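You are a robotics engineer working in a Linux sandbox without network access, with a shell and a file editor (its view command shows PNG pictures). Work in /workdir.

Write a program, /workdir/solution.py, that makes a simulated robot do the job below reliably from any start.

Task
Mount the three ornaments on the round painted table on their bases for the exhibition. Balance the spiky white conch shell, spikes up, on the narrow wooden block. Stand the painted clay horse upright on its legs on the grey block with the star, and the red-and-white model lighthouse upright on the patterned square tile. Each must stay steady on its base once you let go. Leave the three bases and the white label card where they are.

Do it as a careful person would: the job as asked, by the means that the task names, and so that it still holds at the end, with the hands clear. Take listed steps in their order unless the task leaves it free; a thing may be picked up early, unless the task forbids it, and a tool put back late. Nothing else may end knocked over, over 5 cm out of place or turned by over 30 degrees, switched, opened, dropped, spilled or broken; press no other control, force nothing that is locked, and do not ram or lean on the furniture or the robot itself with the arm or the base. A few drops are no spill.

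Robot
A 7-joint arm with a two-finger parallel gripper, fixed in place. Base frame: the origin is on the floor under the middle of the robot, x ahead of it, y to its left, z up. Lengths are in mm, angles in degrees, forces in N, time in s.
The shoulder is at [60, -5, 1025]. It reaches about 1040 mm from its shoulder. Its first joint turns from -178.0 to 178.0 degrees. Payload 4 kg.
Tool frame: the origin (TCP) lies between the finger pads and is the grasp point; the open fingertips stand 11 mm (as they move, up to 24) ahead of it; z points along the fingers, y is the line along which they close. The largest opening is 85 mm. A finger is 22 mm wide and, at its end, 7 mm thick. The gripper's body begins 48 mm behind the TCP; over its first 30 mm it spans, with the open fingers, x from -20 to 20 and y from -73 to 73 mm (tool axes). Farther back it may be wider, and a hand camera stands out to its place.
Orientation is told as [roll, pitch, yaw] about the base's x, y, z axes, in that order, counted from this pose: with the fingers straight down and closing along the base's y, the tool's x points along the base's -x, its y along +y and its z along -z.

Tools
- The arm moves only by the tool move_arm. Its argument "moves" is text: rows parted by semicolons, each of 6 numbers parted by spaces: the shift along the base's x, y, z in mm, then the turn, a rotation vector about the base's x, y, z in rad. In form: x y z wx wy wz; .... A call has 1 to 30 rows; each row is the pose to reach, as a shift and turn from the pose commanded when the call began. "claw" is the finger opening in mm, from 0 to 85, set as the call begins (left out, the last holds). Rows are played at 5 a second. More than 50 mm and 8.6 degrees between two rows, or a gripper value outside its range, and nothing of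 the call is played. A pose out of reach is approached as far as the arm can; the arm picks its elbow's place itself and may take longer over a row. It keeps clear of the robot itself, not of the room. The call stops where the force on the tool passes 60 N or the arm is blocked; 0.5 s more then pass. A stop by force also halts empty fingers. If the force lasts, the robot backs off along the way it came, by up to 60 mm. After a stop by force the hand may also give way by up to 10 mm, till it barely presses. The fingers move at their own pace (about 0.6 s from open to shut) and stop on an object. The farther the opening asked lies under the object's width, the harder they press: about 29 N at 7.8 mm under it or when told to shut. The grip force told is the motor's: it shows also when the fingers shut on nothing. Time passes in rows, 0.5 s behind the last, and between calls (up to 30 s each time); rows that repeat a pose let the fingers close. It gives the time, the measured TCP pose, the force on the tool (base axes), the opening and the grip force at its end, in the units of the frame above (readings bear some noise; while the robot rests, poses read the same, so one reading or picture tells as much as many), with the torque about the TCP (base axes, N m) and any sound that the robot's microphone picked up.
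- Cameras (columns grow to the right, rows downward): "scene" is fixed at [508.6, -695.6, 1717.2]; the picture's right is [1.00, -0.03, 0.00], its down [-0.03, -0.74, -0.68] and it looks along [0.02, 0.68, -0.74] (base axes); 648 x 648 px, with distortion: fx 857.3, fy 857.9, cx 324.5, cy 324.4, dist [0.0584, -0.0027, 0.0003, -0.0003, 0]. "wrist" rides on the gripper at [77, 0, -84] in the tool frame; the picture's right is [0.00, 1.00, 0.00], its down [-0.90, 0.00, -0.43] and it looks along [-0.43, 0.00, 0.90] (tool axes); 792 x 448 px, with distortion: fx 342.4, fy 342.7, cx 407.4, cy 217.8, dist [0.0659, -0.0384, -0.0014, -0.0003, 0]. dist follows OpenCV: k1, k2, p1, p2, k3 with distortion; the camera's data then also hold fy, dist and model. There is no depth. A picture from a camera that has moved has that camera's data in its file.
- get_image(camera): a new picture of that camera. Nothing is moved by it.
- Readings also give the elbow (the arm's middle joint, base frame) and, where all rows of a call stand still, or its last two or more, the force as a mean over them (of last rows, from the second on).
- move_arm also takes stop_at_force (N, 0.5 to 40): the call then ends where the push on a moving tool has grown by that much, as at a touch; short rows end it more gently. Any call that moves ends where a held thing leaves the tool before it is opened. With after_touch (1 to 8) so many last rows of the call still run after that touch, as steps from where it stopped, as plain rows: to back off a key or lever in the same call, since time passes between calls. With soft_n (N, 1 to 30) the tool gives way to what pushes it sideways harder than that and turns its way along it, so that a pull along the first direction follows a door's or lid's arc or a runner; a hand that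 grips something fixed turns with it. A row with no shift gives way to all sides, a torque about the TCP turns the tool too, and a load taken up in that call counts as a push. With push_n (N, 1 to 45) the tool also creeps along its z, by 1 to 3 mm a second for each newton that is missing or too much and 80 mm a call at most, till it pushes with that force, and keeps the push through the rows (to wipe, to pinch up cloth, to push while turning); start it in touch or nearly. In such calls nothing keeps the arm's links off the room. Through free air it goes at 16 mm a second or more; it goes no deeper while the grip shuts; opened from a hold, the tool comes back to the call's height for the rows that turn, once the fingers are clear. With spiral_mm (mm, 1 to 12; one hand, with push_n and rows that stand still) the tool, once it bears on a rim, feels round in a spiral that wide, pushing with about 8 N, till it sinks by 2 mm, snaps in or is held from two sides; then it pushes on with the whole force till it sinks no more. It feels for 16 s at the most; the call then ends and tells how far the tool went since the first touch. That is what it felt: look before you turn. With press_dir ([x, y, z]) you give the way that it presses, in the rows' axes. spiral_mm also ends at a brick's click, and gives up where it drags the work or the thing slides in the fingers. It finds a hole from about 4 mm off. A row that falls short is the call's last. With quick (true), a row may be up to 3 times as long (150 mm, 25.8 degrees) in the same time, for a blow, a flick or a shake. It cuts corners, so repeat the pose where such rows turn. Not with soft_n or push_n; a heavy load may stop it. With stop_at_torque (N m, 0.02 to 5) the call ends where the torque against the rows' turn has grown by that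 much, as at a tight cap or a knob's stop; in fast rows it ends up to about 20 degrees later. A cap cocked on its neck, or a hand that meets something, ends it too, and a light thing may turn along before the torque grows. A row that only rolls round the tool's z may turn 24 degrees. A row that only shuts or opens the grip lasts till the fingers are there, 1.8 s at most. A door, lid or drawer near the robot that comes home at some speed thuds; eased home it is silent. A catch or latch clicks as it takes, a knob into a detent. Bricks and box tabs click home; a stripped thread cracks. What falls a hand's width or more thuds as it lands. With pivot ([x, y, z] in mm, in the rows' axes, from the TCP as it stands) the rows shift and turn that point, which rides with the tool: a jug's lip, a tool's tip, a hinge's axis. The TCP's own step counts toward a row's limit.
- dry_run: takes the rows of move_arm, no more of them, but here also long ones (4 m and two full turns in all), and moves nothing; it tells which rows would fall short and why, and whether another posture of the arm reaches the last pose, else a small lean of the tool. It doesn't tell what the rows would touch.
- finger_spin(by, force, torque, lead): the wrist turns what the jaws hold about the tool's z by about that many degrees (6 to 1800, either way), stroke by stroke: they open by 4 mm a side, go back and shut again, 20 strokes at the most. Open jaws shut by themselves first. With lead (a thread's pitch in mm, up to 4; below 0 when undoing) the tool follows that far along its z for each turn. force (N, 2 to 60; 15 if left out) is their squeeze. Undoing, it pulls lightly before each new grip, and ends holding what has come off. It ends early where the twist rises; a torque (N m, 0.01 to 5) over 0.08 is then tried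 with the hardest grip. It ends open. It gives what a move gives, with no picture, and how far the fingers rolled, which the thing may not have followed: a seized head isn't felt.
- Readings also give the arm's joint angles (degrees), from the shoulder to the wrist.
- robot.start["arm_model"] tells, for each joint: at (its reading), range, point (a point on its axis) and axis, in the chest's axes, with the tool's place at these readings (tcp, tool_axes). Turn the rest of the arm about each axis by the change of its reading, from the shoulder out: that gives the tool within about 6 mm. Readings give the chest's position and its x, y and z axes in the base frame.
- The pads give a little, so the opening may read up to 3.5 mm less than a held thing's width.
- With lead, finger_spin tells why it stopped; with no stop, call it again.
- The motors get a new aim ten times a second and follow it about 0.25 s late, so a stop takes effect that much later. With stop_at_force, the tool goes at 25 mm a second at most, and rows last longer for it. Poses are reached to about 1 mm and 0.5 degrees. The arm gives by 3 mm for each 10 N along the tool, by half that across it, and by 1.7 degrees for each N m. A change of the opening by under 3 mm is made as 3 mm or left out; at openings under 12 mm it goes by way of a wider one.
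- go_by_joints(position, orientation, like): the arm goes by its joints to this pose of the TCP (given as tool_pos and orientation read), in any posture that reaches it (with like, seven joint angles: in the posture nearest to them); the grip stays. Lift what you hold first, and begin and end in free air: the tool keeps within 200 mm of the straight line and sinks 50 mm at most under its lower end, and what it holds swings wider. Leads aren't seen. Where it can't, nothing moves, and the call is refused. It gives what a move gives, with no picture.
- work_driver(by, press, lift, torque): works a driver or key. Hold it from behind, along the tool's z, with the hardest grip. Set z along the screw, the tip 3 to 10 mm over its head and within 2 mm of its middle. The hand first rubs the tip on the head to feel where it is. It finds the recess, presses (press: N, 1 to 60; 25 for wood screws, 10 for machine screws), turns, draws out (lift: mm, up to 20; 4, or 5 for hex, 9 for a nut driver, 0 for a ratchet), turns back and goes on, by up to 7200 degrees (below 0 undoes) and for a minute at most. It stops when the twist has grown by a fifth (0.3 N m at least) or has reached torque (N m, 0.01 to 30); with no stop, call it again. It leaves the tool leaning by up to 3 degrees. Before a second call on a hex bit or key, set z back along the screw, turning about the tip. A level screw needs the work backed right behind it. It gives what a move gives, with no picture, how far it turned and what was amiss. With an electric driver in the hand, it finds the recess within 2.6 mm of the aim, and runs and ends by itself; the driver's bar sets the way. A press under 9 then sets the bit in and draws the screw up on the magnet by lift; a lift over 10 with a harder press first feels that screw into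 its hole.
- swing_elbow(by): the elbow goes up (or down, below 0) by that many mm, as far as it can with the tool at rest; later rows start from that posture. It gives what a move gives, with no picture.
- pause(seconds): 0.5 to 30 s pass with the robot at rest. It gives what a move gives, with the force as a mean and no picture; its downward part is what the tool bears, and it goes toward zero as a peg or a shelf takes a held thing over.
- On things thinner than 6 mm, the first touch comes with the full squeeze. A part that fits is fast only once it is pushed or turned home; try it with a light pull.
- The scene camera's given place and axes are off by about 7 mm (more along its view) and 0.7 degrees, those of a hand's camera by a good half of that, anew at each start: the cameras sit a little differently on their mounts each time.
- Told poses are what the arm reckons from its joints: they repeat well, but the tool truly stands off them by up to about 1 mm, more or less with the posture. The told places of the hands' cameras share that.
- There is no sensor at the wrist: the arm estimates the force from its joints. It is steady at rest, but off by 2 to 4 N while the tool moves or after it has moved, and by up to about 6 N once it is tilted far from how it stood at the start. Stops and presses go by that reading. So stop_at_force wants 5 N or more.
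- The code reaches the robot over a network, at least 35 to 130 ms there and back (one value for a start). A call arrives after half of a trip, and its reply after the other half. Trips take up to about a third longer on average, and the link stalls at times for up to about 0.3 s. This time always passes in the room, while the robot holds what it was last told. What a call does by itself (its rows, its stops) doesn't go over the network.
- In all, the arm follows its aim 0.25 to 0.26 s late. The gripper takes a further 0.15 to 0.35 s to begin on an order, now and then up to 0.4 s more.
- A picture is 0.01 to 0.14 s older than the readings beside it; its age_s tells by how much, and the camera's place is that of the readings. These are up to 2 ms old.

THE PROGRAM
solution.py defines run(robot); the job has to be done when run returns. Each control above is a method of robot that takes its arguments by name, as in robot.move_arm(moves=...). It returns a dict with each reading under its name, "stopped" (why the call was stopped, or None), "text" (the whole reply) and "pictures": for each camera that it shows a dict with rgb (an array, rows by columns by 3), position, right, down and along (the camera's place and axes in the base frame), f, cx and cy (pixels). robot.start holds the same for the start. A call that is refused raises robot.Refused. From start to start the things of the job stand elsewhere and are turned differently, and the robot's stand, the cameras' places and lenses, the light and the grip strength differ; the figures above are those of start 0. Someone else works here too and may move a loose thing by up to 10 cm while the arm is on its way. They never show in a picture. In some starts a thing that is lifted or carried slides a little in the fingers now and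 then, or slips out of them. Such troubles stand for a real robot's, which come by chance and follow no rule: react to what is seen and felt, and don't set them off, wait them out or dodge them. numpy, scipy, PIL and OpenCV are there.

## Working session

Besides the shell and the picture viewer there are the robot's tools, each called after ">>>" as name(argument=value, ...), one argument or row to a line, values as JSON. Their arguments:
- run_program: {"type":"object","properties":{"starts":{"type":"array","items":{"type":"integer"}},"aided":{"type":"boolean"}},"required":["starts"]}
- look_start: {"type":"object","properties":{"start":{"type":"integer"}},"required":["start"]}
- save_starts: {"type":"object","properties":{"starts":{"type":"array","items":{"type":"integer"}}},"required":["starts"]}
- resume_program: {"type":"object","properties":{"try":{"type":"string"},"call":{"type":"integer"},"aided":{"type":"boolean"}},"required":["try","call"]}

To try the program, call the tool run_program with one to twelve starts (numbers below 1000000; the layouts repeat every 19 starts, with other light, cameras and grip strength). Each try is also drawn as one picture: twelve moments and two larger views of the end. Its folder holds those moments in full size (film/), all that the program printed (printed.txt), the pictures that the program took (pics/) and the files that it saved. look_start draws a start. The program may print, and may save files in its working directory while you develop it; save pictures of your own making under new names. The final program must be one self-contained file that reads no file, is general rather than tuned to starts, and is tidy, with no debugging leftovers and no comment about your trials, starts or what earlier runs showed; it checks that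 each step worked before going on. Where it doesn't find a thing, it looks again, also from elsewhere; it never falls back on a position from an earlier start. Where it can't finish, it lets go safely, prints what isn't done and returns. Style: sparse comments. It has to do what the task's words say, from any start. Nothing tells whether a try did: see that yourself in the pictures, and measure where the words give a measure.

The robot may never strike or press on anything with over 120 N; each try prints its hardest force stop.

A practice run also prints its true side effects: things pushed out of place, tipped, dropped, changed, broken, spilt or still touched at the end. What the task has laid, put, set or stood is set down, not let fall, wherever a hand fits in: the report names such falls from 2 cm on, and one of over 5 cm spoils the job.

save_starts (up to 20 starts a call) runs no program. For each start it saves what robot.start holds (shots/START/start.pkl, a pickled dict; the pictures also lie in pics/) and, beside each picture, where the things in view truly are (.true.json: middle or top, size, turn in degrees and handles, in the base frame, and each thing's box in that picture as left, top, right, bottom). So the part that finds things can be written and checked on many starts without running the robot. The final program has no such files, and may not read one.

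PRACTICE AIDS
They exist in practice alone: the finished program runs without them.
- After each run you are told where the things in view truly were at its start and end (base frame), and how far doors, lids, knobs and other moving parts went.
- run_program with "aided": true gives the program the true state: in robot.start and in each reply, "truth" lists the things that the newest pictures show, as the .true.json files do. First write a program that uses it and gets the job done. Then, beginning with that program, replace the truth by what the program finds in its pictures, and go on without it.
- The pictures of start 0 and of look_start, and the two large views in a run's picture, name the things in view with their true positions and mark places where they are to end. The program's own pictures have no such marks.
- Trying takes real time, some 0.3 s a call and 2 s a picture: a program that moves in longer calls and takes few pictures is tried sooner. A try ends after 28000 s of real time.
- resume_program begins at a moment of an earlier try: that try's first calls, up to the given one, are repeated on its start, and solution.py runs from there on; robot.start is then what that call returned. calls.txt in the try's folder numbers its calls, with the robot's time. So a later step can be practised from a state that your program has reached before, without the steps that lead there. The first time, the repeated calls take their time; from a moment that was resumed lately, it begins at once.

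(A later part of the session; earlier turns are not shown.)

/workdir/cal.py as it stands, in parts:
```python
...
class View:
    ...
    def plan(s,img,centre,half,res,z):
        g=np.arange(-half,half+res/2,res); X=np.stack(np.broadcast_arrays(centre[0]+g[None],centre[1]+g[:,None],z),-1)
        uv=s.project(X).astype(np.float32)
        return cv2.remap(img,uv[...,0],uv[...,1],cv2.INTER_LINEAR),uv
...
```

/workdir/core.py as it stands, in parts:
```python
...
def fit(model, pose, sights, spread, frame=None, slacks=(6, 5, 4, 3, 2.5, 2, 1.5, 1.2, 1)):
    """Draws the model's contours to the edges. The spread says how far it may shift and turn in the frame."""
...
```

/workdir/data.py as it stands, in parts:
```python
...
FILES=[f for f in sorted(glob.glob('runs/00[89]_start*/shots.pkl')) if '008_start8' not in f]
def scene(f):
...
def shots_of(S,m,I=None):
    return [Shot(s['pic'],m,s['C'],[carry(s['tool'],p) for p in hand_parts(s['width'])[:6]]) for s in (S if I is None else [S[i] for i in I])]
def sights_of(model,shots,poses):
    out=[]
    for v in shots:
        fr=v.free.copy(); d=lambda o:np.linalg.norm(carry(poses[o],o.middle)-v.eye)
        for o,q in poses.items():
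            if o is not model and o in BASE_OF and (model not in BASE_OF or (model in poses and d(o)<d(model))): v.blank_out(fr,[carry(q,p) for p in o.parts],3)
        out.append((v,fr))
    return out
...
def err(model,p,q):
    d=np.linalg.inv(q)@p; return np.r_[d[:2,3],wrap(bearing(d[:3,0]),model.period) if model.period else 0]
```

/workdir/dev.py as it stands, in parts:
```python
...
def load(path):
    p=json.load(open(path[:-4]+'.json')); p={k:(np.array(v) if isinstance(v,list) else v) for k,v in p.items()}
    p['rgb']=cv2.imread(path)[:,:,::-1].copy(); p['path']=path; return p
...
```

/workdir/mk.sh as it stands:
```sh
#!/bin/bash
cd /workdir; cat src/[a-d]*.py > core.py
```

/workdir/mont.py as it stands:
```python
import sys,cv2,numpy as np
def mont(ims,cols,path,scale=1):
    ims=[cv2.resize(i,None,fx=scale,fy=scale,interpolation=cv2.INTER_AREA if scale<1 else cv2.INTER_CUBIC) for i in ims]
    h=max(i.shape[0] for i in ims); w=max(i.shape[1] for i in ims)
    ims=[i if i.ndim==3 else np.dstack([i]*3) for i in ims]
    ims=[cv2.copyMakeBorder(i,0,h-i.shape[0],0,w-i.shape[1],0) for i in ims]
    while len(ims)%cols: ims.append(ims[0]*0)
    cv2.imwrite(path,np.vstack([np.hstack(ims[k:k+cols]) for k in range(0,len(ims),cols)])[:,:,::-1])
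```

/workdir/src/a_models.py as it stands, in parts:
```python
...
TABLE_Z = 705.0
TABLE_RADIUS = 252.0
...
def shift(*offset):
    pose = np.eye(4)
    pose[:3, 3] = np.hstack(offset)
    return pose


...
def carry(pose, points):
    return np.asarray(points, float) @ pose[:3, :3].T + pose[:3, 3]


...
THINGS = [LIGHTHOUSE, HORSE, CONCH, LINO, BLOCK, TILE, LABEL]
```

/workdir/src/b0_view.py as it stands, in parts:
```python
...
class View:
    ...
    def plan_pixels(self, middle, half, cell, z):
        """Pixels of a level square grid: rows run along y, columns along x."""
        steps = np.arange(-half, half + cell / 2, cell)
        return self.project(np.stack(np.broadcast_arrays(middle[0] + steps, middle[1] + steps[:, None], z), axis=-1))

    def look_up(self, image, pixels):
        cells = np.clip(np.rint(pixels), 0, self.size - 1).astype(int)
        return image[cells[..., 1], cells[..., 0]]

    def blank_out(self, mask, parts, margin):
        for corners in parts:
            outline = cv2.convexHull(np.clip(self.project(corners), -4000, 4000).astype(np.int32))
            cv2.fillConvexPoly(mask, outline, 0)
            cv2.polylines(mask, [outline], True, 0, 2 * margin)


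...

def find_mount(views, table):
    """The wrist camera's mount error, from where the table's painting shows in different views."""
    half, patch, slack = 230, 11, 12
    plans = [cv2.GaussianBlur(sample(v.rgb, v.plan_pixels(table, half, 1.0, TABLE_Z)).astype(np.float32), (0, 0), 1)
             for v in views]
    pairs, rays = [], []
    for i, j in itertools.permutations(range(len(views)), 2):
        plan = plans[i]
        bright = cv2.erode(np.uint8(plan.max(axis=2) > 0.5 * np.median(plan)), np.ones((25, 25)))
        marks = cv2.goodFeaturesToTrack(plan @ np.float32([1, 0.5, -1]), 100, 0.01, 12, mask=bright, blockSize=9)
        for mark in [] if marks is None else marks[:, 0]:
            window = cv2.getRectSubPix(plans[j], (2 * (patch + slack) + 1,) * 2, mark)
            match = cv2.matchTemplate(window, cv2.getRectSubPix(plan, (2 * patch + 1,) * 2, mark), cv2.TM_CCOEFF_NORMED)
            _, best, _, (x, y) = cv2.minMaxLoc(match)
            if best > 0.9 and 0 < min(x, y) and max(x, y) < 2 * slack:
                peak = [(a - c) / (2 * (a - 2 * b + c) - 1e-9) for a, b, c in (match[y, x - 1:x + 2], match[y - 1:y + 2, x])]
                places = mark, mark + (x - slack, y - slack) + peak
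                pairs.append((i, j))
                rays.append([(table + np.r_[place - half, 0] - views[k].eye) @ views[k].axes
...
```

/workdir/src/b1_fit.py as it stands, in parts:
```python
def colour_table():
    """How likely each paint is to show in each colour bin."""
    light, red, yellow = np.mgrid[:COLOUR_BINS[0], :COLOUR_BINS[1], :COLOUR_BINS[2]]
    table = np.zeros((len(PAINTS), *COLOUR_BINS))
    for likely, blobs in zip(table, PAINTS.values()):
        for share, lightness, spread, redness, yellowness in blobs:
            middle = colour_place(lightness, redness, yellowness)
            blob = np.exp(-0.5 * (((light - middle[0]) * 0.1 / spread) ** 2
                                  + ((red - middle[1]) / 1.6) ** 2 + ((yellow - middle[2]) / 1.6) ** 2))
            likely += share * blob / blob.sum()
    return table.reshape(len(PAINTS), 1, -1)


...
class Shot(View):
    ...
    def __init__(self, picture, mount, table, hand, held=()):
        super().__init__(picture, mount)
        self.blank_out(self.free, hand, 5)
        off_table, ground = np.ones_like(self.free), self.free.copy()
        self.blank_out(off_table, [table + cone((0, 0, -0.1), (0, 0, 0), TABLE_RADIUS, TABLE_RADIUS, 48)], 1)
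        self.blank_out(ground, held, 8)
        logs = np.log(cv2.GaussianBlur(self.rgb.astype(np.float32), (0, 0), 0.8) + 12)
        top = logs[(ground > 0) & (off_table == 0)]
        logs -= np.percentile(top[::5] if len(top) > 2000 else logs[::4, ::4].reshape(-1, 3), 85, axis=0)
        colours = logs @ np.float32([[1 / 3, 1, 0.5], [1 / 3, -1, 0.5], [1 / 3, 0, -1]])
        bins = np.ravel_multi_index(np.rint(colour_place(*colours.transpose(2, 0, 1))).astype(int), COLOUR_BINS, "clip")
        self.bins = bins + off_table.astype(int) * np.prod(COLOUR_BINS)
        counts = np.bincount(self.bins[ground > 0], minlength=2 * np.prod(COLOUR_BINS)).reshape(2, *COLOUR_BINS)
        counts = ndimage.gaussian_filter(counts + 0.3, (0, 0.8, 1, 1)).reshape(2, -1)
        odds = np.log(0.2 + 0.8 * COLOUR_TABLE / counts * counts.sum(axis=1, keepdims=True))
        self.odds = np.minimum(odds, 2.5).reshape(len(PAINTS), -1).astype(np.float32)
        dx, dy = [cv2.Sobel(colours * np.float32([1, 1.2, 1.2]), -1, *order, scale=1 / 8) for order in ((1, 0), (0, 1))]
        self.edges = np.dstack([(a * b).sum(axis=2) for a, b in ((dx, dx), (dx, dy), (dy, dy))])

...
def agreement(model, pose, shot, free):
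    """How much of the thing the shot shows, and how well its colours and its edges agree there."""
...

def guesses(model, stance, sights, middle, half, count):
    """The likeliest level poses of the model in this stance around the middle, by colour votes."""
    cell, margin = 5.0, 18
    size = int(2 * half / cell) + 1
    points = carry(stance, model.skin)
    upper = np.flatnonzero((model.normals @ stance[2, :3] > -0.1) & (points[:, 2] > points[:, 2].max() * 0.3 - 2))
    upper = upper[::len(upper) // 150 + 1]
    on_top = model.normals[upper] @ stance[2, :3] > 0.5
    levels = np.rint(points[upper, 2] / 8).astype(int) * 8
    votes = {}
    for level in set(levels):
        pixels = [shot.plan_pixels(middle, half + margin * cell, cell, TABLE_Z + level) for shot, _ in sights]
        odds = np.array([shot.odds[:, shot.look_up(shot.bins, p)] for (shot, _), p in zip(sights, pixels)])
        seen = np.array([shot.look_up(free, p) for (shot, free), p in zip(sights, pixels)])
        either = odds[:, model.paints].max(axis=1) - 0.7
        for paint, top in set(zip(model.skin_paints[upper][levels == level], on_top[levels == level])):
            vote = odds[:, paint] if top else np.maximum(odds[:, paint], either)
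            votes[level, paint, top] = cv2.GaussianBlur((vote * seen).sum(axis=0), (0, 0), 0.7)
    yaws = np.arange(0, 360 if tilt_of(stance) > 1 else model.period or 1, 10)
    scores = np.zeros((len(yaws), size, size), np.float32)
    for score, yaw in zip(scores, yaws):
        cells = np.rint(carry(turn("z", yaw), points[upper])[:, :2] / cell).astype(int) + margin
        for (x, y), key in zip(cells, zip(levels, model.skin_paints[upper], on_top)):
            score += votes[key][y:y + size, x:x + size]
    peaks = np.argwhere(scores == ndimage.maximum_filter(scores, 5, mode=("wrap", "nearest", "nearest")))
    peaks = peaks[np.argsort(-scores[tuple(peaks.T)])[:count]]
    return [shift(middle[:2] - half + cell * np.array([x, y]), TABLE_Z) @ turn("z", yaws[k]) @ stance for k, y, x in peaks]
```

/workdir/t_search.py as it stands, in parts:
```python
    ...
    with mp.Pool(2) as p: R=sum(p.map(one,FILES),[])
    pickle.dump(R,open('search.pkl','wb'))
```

```bash
cd /workdir; cat > t_rep.py <<'E'
from data import *
import collections
R=pickle.load(open('search.pkl','rb')); ims=[]
for mode in ('survey0','single'):
  for mod in THINGS:
    rs=[r for r in R if r[1]==mode and r[3]==mod.name]
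    good=lambda e:np.hypot(*e[:2])<6 and abs(e[2])<8
    X=np.array([[*(r[6][:,0]@r[6][:,1:]/max(r[6][:,0].sum(),1e-9)),good(r[5]),r[6][:,0].mean(),np.hypot(*r[5][:2])<25] for r in rs])
    im=np.full((300,220,3),255,np.uint8); im[::60]=200; im[:,::30]=200; im[:,60]=0; im[:,0]=0; im[0]=0
    for x in X[X[:,3]>.3]: cv2.circle(im,(int(60+60*x[0]),int(300-300*x[1])),1,(0,160,0) if x[2] else (0,0,255) if x[4] else (255,0,0),-1)
    cv2.putText(im,mod.name+' '+mode,(3,15),0,.5,(0,0,0)); ims.append(im)
    G=collections.defaultdict(list)
    for r in rs: G[r[0],r[2]].append(r)
    rank=[min([r[4] for r in g if r[4]>=0 and good(r[5])],default=7) for g in G.values()]
    E=np.array([r[5] for r in rs if r[4]<0])
    print(mod.name,mode,'rank hist',np.bincount(rank),'mean',E.mean(0),'sd',E.std(0),'max',abs(E).max(0))
mont(ims,7,'v/a.png')
E
python t_rep.py
```

```text
lighthouse survey0 rank hist [20] mean [ 0.56 -0.42  0.  ] sd [1.69 1.92 0.  ] max [3.57 4.39 0.  ]
clay horse survey0 rank hist [17  1  0  0  0  0  0  2] mean [ 1.41 -0.22  0.47] sd [2.43 2.42 1.85] max [5.38 6.37 4.86]
conch shell survey0 rank hist [ 6 12  0  0  0  0  0  2] mean [-0.02  1.03  0.36] sd [1.9  2.43 0.91] max [5.04 4.5  2.31]
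grey block survey0 rank hist [19  0  0  0  0  0  0  1] mean [-0.64 -0.34  0.27] sd [1.5  1.91 1.24] max [3.17 5.69 3.51]
wooden block survey0 rank hist [19  0  0  0  0  0  0  1] mean [ 0.35 -0.46  0.15] sd [2.34 2.35 0.84] max [4.45 5.34 2.8 ]
tile survey0 rank hist [14  1  1  0  2  0  0  2] mean [0.04 0.11 0.45] sd [2.37 2.44 0.53] max [4.99 5.8  1.64]
label card survey0 rank hist [13  1  0  0  0  0  0  6] mean [-0.99  0.68  0.08] sd [3.27 3.42 1.91] max [9.96 7.2  4.76]
lighthouse single rank hist [55  8  1  1  0  0  0 12] mean [ 0.11 -0.47  0.  ] sd [1.71 1.92 0.  ] max [6.1  5.82 0.  ]
clay horse single rank hist [34  8  5  3  4  0  0 19] mean [ 0.36  0.09 -0.08] sd [1.15 0.67 0.94] max [7.08 2.8  3.59]
conch shell single rank hist [12 18  1  1  1  0  0 34] mean [-0.5  -0.   -0.19] sd [2.21 1.38 0.61] max [10.15  6.1   1.88]
grey block single rank hist [42  3  0  0  0  0  0  5] mean [ 0.04  0.5  -0.08] sd [0.75 2.   0.52] max [2.92 8.5  1.53]
wooden block single rank hist [18  1  0  0  0  0  0  5] mean [-0.12 -0.38  0.14] sd [1.15 1.47 0.33] max [4.62 6.63 0.99]
tile single rank hist [26  3  1  0  0  0  0  4] mean [-0.1   0.27  0.06] sd [0.82 1.32 0.37] max [2.31 6.52 0.79]
label card single rank hist [5 0 1 0 0 0 0 5] mean [-1.46  2.31 -2.33] sd [2.52 2.17 3.26] max [6.93 5.66 8.  ]
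```

View /workdir/v/a.png

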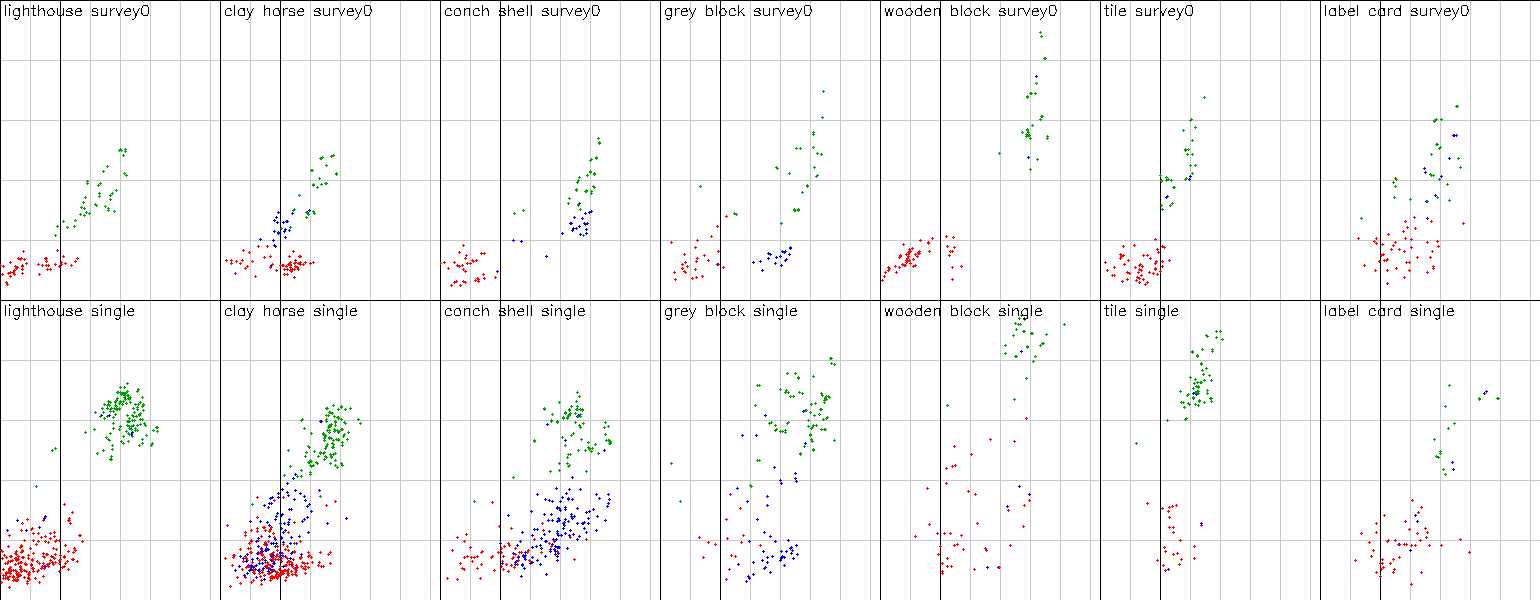

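```bash
cd /workdir; export OMP_NUM_THREADS=1 OPENBLAS_NUM_THREADS=1
python - <<'E'
s=open('src/b0_view.py').read()
s=s.replace('''def find_mount(views, table):''','''def find_mount(views, table, things=()):''')
s=s.replace('''        plan = plans[i]
        bright = cv2.erode(np.uint8(plan.max(axis=2) > 0.5 * np.median(plan)), np.ones((25, 25)))
        marks = cv2.goodFeaturesToTrack(plan @ np.float32([1, 0.5, -1]), 100, 0.01, 12, mask=bright, blockSize=9)
''','''        plan = plans[i]
        marks = cv2.goodFeaturesToTrack(plan @ np.float32([1, 0.5, -1]), 100, 0.005, 10, mask=bare[i] & bare[j], blockSize=9)
''')
s=s.replace('''    pairs, rays = [], []
''','''    bare, pairs, rays = [], [], []
    for view in views:
        free = view.free.copy()
        view.blank_out(free, things, 3)
        seen = view.look_up(free, view.plan_pixels(table, half, 1.0, TABLE_Z))
        bare.append(cv2.erode(seen, np.ones((19, 19))) & cv2.circle(np.zeros_like(seen), (half, half), half, 1, -1))
''')
open('src/b0_view.py','w').write(s)
E
./mk.sh; python -c "
from data import *
for f in FILES:
    S,m0=scene(f); V=shots_of(S,np.zeros(6)); T=[carry(p,pt) for o,p in S[0]['poses'].items() for pt in o.parts]
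    F=lambda I,T=T:find_mount([V[i] for i in I],S[0]['C'],T)
    m=F(range(len(S))); np.save(f[:-9]+'mount.npy',m); D=lambda x:np.r_[x[:3],np.degrees(x[3:])]
    print(f[9:-10],D(m-m0),D(F(range(4))-m),D(F([0,1,2,3,6])-m),D(F([0,1,2,3,6],())-m)[:3])
"
```

```text
start10 [ 0.11 -0.07 -0.   -0.01 -0.02 -0.  ] [-0.55 -0.42 -1.06 -0.06  0.08 -0.05] [-0.12 -0.42  0.28 -0.06  0.02  0.03] [-0.27 -0.41  0.29]
start13 [-0.2  -0.02 -0.04 -0.    0.03  0.01] [-0.58 -0.11  0.32 -0.02  0.08  0.11] [-0.45  0.45 -0.46  0.06  0.06  0.09] [-0.33  0.87 -0.63]
start15 [-0.05  0.03 -0.02  0.01  0.01  0.01] [-0.31  0.13  1.61  0.01  0.04 -0.07] [-0.04 -0.05  0.2  -0.01  0.01 -0.01] [-0.14 -0.29  0.35]
start16 [ 0.01 -0.02 -0.1  -0.   -0.    0.01] [ 0.46 -0.18  0.59 -0.02 -0.07  0.14] [-0.68  0.12  0.2   0.02  0.09  0.07] [-0.86  0.34  0.41]
start18 [-0.05 -0.01  0.01 -0.    0.01  0.01] [-0.56  0.    1.88  0.    0.08 -0.14] [ 0.5   0.08  0.42  0.01 -0.07 -0.04] [ 0.7  -0.09  0.45]
start2 [-0.02 -0.    0.02 -0.    0.   -0.  ] [-0.14 -0.41 -0.5  -0.06  0.03 -0.13] [ 0.36  0.14 -0.06  0.02 -0.04 -0.04] [ 0.18  0.43 -0.22]
start5 [ 0.12  0.02  0.01  0.   -0.02 -0.01] [ 0.42  0.39 -2.37  0.05 -0.06  0.23] [-0.6   0.56 -0.57  0.08  0.08  0.1 ] [-0.79  0.72 -0.57]
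start7 [-0.05 -0.11  0.01 -0.02  0.01  0.01] [ 0.36 -0.07 -1.29 -0.01 -0.05  0.08] [-0.04 -0.24  0.05 -0.03  0.01  0.04] [-0.18 -0.16  0.04]
start19 [-4.87  2.18 -0.51 -0.12  0.61  0.17] [ 1.09  0.58  1.27  0.08 -0.14 -0.06] [ 1.   -0.03 -0.28 -0.   -0.12 -0.14] [ 1.41 -2.68  7.63]
start20 [ 0.01 -0.    0.01 -0.    0.   -0.  ] [-0.12  0.34  0.79  0.04  0.02 -0.12] [ 0.2  -0.05  0.2  -0.01 -0.02 -0.11] [ 0.22 -0.44  0.34]
start22 [-0.03 -0.06 -0.03 -0.01  0.01  0.  ] [ 0.14 -0.54 -1.29 -0.07 -0.01 -0.07] [ 0.11  0.14  0.09  0.02 -0.01 -0.07] [0.11 0.41 0.02]
start23 [-0.11  0.06  0.01  0.01  0.02 -0.  ] [-0.74 -0.05  0.82 -0.01  0.11 -0.09] [-0.1  -0.12  0.18 -0.02  0.02  0.  ] [-0.16 -0.19  0.18]
start25 [ 0.02  0.1   0.05  0.02 -0.    0.01] [-0.2   0.81  1.54  0.11  0.03 -0.06] [ 0.34 -0.06 -0.12 -0.01 -0.04 -0.02] [ 0.41 -0.5  -0.03]
start27 [-0.03  0.03 -0.02  0.    0.01  0.  ] [ 0.14  0.52  0.07  0.07 -0.01 -0.04] [ 0.26  0.33 -0.35  0.04 -0.03 -0.01] [ 0.27  0.18 -0.3 ]
start28 [-0.09 -0.17  0.1  -0.02  0.01 -0.01] [-1.06 -0.72  0.12 -0.1   0.15 -0.22] [-0.25 -0.35  0.3  -0.05  0.03 -0.03] [0.09 0.25 0.08]
start30 [ 0.06  0.06 -0.04  0.01 -0.01  0.  ] [ 0.06 -0.08  0.36 -0.02 -0.01  0.04] [ 0.21 -0.16 -0.15 -0.03 -0.03 -0.02] [ 0.31 -0.15 -0.1 ]
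start31 [-0.09  0.09 -0.03  0.01  0.01  0.01] [ 0.98  0.68 -0.15  0.09 -0.14  0.13] [-0.12  0.63 -0.39  0.08  0.02 -0.01] [-0.03  0.58 -0.36]
start33 [-0.26 -0.04  0.04 -0.02  0.04  0.03] [ 1.36  0.77 -0.15  0.1  -0.19 -0.09] [ 0.61  0.53 -0.57  0.07 -0.08 -0.17] [ 0.57  0.32 -0.61]
start35 [-0.05 -0.01 -0.04 -0.    0.01  0.  ] [ 0.26  0.12 -0.48  0.02 -0.05  0.09] [ 0.01  0.32 -0.32  0.05 -0.01  0.08] [ 1.54  0.23 -0.33]
start36 [-0.07 -0.01  0.01 -0.    0.01  0.  ] [-0.14 -0.91 -2.52 -0.13  0.02  0.05] [ 0.07  0.3  -0.03  0.05 -0.02  0.07] [0.15 0.29 0.25]
```

```bash
cd /workdir; export OMP_NUM_THREADS=1 OPENBLAS_NUM_THREADS=1; cat > t_search.py <<'E'
from data import *
import multiprocessing as mp
FLAT=(10,10,.01,.01,.01,15)
def one(f):
    cv2.setNumThreads(0)
    S,m=scene(f); out=[]
    V=shots_of(S,m,range(4)); P=S[3]['poses']
    for mod in THINGS:
        si=sights_of(mod,V,P); G=guesses(mod,np.eye(4),si,S[0]['C'],225,6); rows=[]
        for k,g in enumerate(G+[P[mod]]):
            p=fit(mod,g,si,FLAT); A=np.array([agreement(mod,p,*s) for s in si]); e=err(mod,p,P[mod])
            rows.append((A[:,0]@A[:,1:]/max(A[:,0].sum(),1e-9),A[:,0].sum(),e,err(mod,g,P[mod])))
        out.append((f,mod.name,rows))
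    return out
if __name__=='__main__':
    with mp.Pool(2) as p: R=sum(p.map(one,FILES),[])
    pickle.dump(R,open('search.pkl','wb'))
    good=lambda e:np.hypot(*e[:2])<5 and abs(e[2])<8
    for mod in THINGS:
        rs=[r for r in R if r[1]==mod.name]; T=np.array([np.r_[r[2][-1][0],r[2][-1][1],r[2][-1][2]] for r in rs])
        Fl=np.array([x[0] for r in rs for x in r[2] if not good(x[2]) and x[1]>1])
        print(mod.name,'true col/edge/seen min',T[:,:3].min(0),'med',np.median(T[:,:3],0),'false max',Fl.max(0),'err',T[:,3:].mean(0),T[:,3:].std(0))
        for r in rs:
            if not any(good(x[2]) for x in r[2][:-1]) or r[2][-1][0][0]<.15: print('   ',r[0][5:-10],r[2][-1][:3],[(x[3].round().tolist(),x[2].round().tolist()) for x in r[2][:2]])
E
python t_search.py
```

```text
lighthouse true col/edge/seen min [0.29 0.45 3.33] med [1.06 0.55 3.97] false max [0.26 0.17] err [ 0.08 -0.05  0.  ] [0.53 0.55 0.  ]
clay horse true col/edge/seen min [0.39 0.44 2.32] med [0.85 0.52 3.47] false max [0.57 0.33] err [ 0.39  0.09 -0.05] [0.71 0.31 0.39]
conch shell true col/edge/seen min [0.34 0.42 3.18] med [1.59 0.56 3.71] false max [1.57 0.32] err [-0.01  0.46  0.1 ] [0.57 0.59 0.18]
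grey block true col/edge/seen min [-0.28  0.5   3.86] med [1.63 0.67 4.  ] false max [1.26 0.38] err [-0.11 -0.1  -0.01] [0.54 0.61 0.3 ]
    008_start15 (array([-0.28,  0.5 ]), np.float64(3.862931075508646), array([ 0.58, -0.4 , -0.16])) [([250.0, 146.0, 0.0], [256.0, 148.0, -8.0]), ([14.0, -246.0, -10.0], [14.0, -246.0, -10.0])]
wooden block true col/edge/seen min [1.19 0.81 2.84] med [1.64 0.88 3.59] false max [0.39 0.36] err [-0.16 -0.13  0.01] [0.55 0.64 0.23]
tile true col/edge/seen min [0.07 0.57 3.3 ] med [0.57 0.65 3.92] false max [0.16 0.31] err [-0.02 -0.    0.1 ] [0.6  0.57 0.32]
    008_start15 (array([0.07, 0.6 ]), np.float64(3.2954811816356098), array([-0.88, -0.11, -0.15])) [([87.0, 331.0, 35.0], [84.0, 325.0, 35.0]), ([59.0, 345.0, -5.0], [58.0, 348.0, -0.0])]
    009_start33 (array([0.12, 0.57]), np.float64(4.0), array([ 0.45,  0.62, -0.14])) [([165.0, 240.0, -10.0], [165.0, 238.0, -12.0]), ([0.0, 230.0, -10.0], [-0.0, 228.0, -9.0])]
label card true col/edge/seen min [-0.22  0.44  2.31] med [1.07 0.61 3.24] false max [1.21 0.45] err [-0.21  0.22 -0.06] [0.73 0.6  0.19]
    008_start15 (array([-0.22,  0.44]), np.float64(2.9380516312378737), array([-0.6 ,  0.94, -0.06])) [([274.0, -143.0, -60.0], [267.0, -147.0, -61.0]), ([241.0, -139.0, 50.0], [242.0, -143.0, 49.0])]
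```

```bash
cd /workdir; export OMP_NUM_THREADS=1 OPENBLAS_NUM_THREADS=1; cat > t_white.py <<'E'
from data import *
ALL=[a for a in pickle.load(open('colours.pkl','rb')) if a[2]=='table' and (a[4].max(1)>=252).mean()<.01]
print(len(ALL))
qs=np.arange(30,90,10); L=np.array([np.log((np.percentile(a[4],qs,axis=0)+12)/(a[5]+12)) for a in ALL]); print(L.mean(0).T,L.std(0).T)
def feat(l): return np.array([l.mean(),l[0]-l[1],(l[0]+l[1])/2-l[2]])
for g in (1.05,1.12,1.2):
  E=[]
  for a in ALL:
    k=g*255/a[5].max(); c=np.minimum(a[4]*k,255); l=np.log(c+12); true=np.log(a[5]*k+12); f=(c>250).mean(0)
    q=min(.85,.97-f.max())
    E.append([f.max(),*feat(np.quantile(l,.85,axis=0)-true),*feat(np.quantile(l,.85,axis=0)+.4*np.maximum(f-.15,0)-true),*feat(np.quantile(l,q,axis=0)+.42*(.85-q)-true)])
  print(g,np.mean(E,0).round(3).tolist(),'\n   ',np.std(E,0).round(3).tolist())
E
python t_white.py
```

```text
97
[[-0.27 -0.2  -0.15 -0.09 -0.05 -0.02]
 [-0.31 -0.23 -0.17 -0.11 -0.06 -0.02]
 [-0.38 -0.27 -0.19 -0.11 -0.06 -0.02]] [[0.05 0.05 0.04 0.03 0.02 0.01]
 [0.05 0.04 0.03 0.03 0.02 0.01]
 [0.07 0.05 0.04 0.03 0.02 0.01]]
1.05 [0.342, -0.02, -0.013, 0.034, 0.02, 0.011, -0.006, 0.004, 0.02, 0.008] 
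    [0.06, 0.006, 0.017, 0.018, 0.014, 0.02, 0.024, 0.021, 0.02, 0.031]
1.12 [0.454, -0.074, -0.012, 0.046, 0.017, 0.014, 0.023, -0.016, 0.02, 0.026] 
    [0.069, 0.014, 0.025, 0.03, 0.02, 0.012, 0.023, 0.021, 0.027, 0.041]
1.2 [0.556, -0.139, -0.012, 0.046, -0.005, 0.015, 0.038, -0.045, 0.025, 0.05] 
    [0.079, 0.015, 0.025, 0.031, 0.02, 0.017, 0.026, 0.021, 0.036, 0.047]
```

```bash
cd /workdir; export OMP_NUM_THREADS=1 OPENBLAS_NUM_THREADS=1; python - <<'E'
s=open('src/b1_fit.py').read()
s=s.replace('''            blob = np.exp(-0.5 * (((light - middle[0]) * 0.1 / spread) ** 2
                                  + ((red - middle[1]) / 1.6) ** 2 + ((yellow - middle[2]) / 1.6) ** 2))
            likely += share * blob / blob.sum()
''','''            for weight, width in ((0.7, 1.6), (0.3, 3.0)):
                blob = np.exp(-0.5 * (((light - middle[0]) * 0.1 / spread) ** 2
                                      + ((red - middle[1]) / width) ** 2 + ((yellow - middle[2]) / width) ** 2))
                likely += share * weight * blob / blob.sum()
''')
s=s.replace('''        logs -= np.percentile(top[::5] if len(top) > 2000 else logs[::4, ::4].reshape(-1, 3), 85, axis=0)
''','''        top = top[::5] if len(top) > 2000 else logs[::4, ::4].reshape(-1, 3)
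        overexposed = np.maximum((top > np.log(262)).mean(axis=0) - 0.15, 0)
        logs -= np.percentile(top, 85, axis=0) + 0.35 * overexposed
''')
a=s.index('def guesses')
s=s[:a]+s[a:].replace("sights, middle, half, count)","sights, table, count)").replace('''    cell, margin = 5.0, 18
''','''    cell, half, margin = 5.0, 240, 18
''').replace("plan_pixels(middle,","plan_pixels(table,").replace("shift(middle[:2] -","shift(table[:2] -").replace("around the middle","on the table").replace('''    peaks = peaks[np.argsort''','''    peaks = peaks[np.linalg.norm(peaks[:, 1:] * cell - half, axis=1) < TABLE_RADIUS]
    peaks = peaks[np.argsort''')
open('src/b1_fit.py','w').write(s)
E
./mk.sh; sed -i "s/S\[0\]\['C'\],225,6/S[0]['C'],6/" t_search.py; cat >> t_search.py <<'E'
        print('    ranks',np.bincount([min([k for k,x in enumerate(r[2][:-1]) if good(x[2])],default=7) for r in rs]))
E
python t_search.py
```

```text
lighthouse true col/edge/seen min [0.84 0.52 3.33] med [1.13 0.57 3.97] false max [0.2  0.15] err [ 0.08 -0.07  0.  ] [0.53 0.55 0.  ]
    ranks [20]
clay horse true col/edge/seen min [0.39 0.43 2.33] med [0.92 0.54 3.47] false max [0.38 0.35] err [ 0.38  0.09 -0.04] [0.71 0.29 0.38]
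    ranks [20]
conch shell true col/edge/seen min [0.6  0.47 3.18] med [1.38 0.57 3.71] false max [1.38 0.33] err [-0.01  0.43  0.1 ] [0.58 0.61 0.18]
    ranks [ 5 15]
grey block true col/edge/seen min [1.25 0.64 3.86] med [1.61 0.69 4.  ] false max [1.28 0.32] err [-0.13 -0.13 -0.01] [0.51 0.62 0.27]
    ranks [20]
wooden block true col/edge/seen min [1.31 0.82 2.84] med [1.45 0.87 3.59] false max [0.34 0.37] err [-0.16 -0.13  0.01] [0.55 0.64 0.23]
    ranks [20]
tile true col/edge/seen min [0.15 0.62 3.3 ] med [0.56 0.67 3.92] false max [0.12 0.29] err [0.   0.03 0.11] [0.6  0.57 0.32]
    008_start15 (array([0.15, 0.64]), np.float64(3.298458724043775), array([-0.62, -0.01,  0.02])) [([-0.0, -2.0, -5.0], [-1.0, -0.0, 0.0]), ([57.0, 350.0, -45.0], [55.0, 351.0, 44.0])]
    ranks [19  0  1]
label card true col/edge/seen min [0.3  0.54 2.31] med [0.94 0.61 3.24] false max [1.21 0.44] err [-0.14  0.22 -0.05] [0.72 0.6  0.2 ]
    ranks [20]
```

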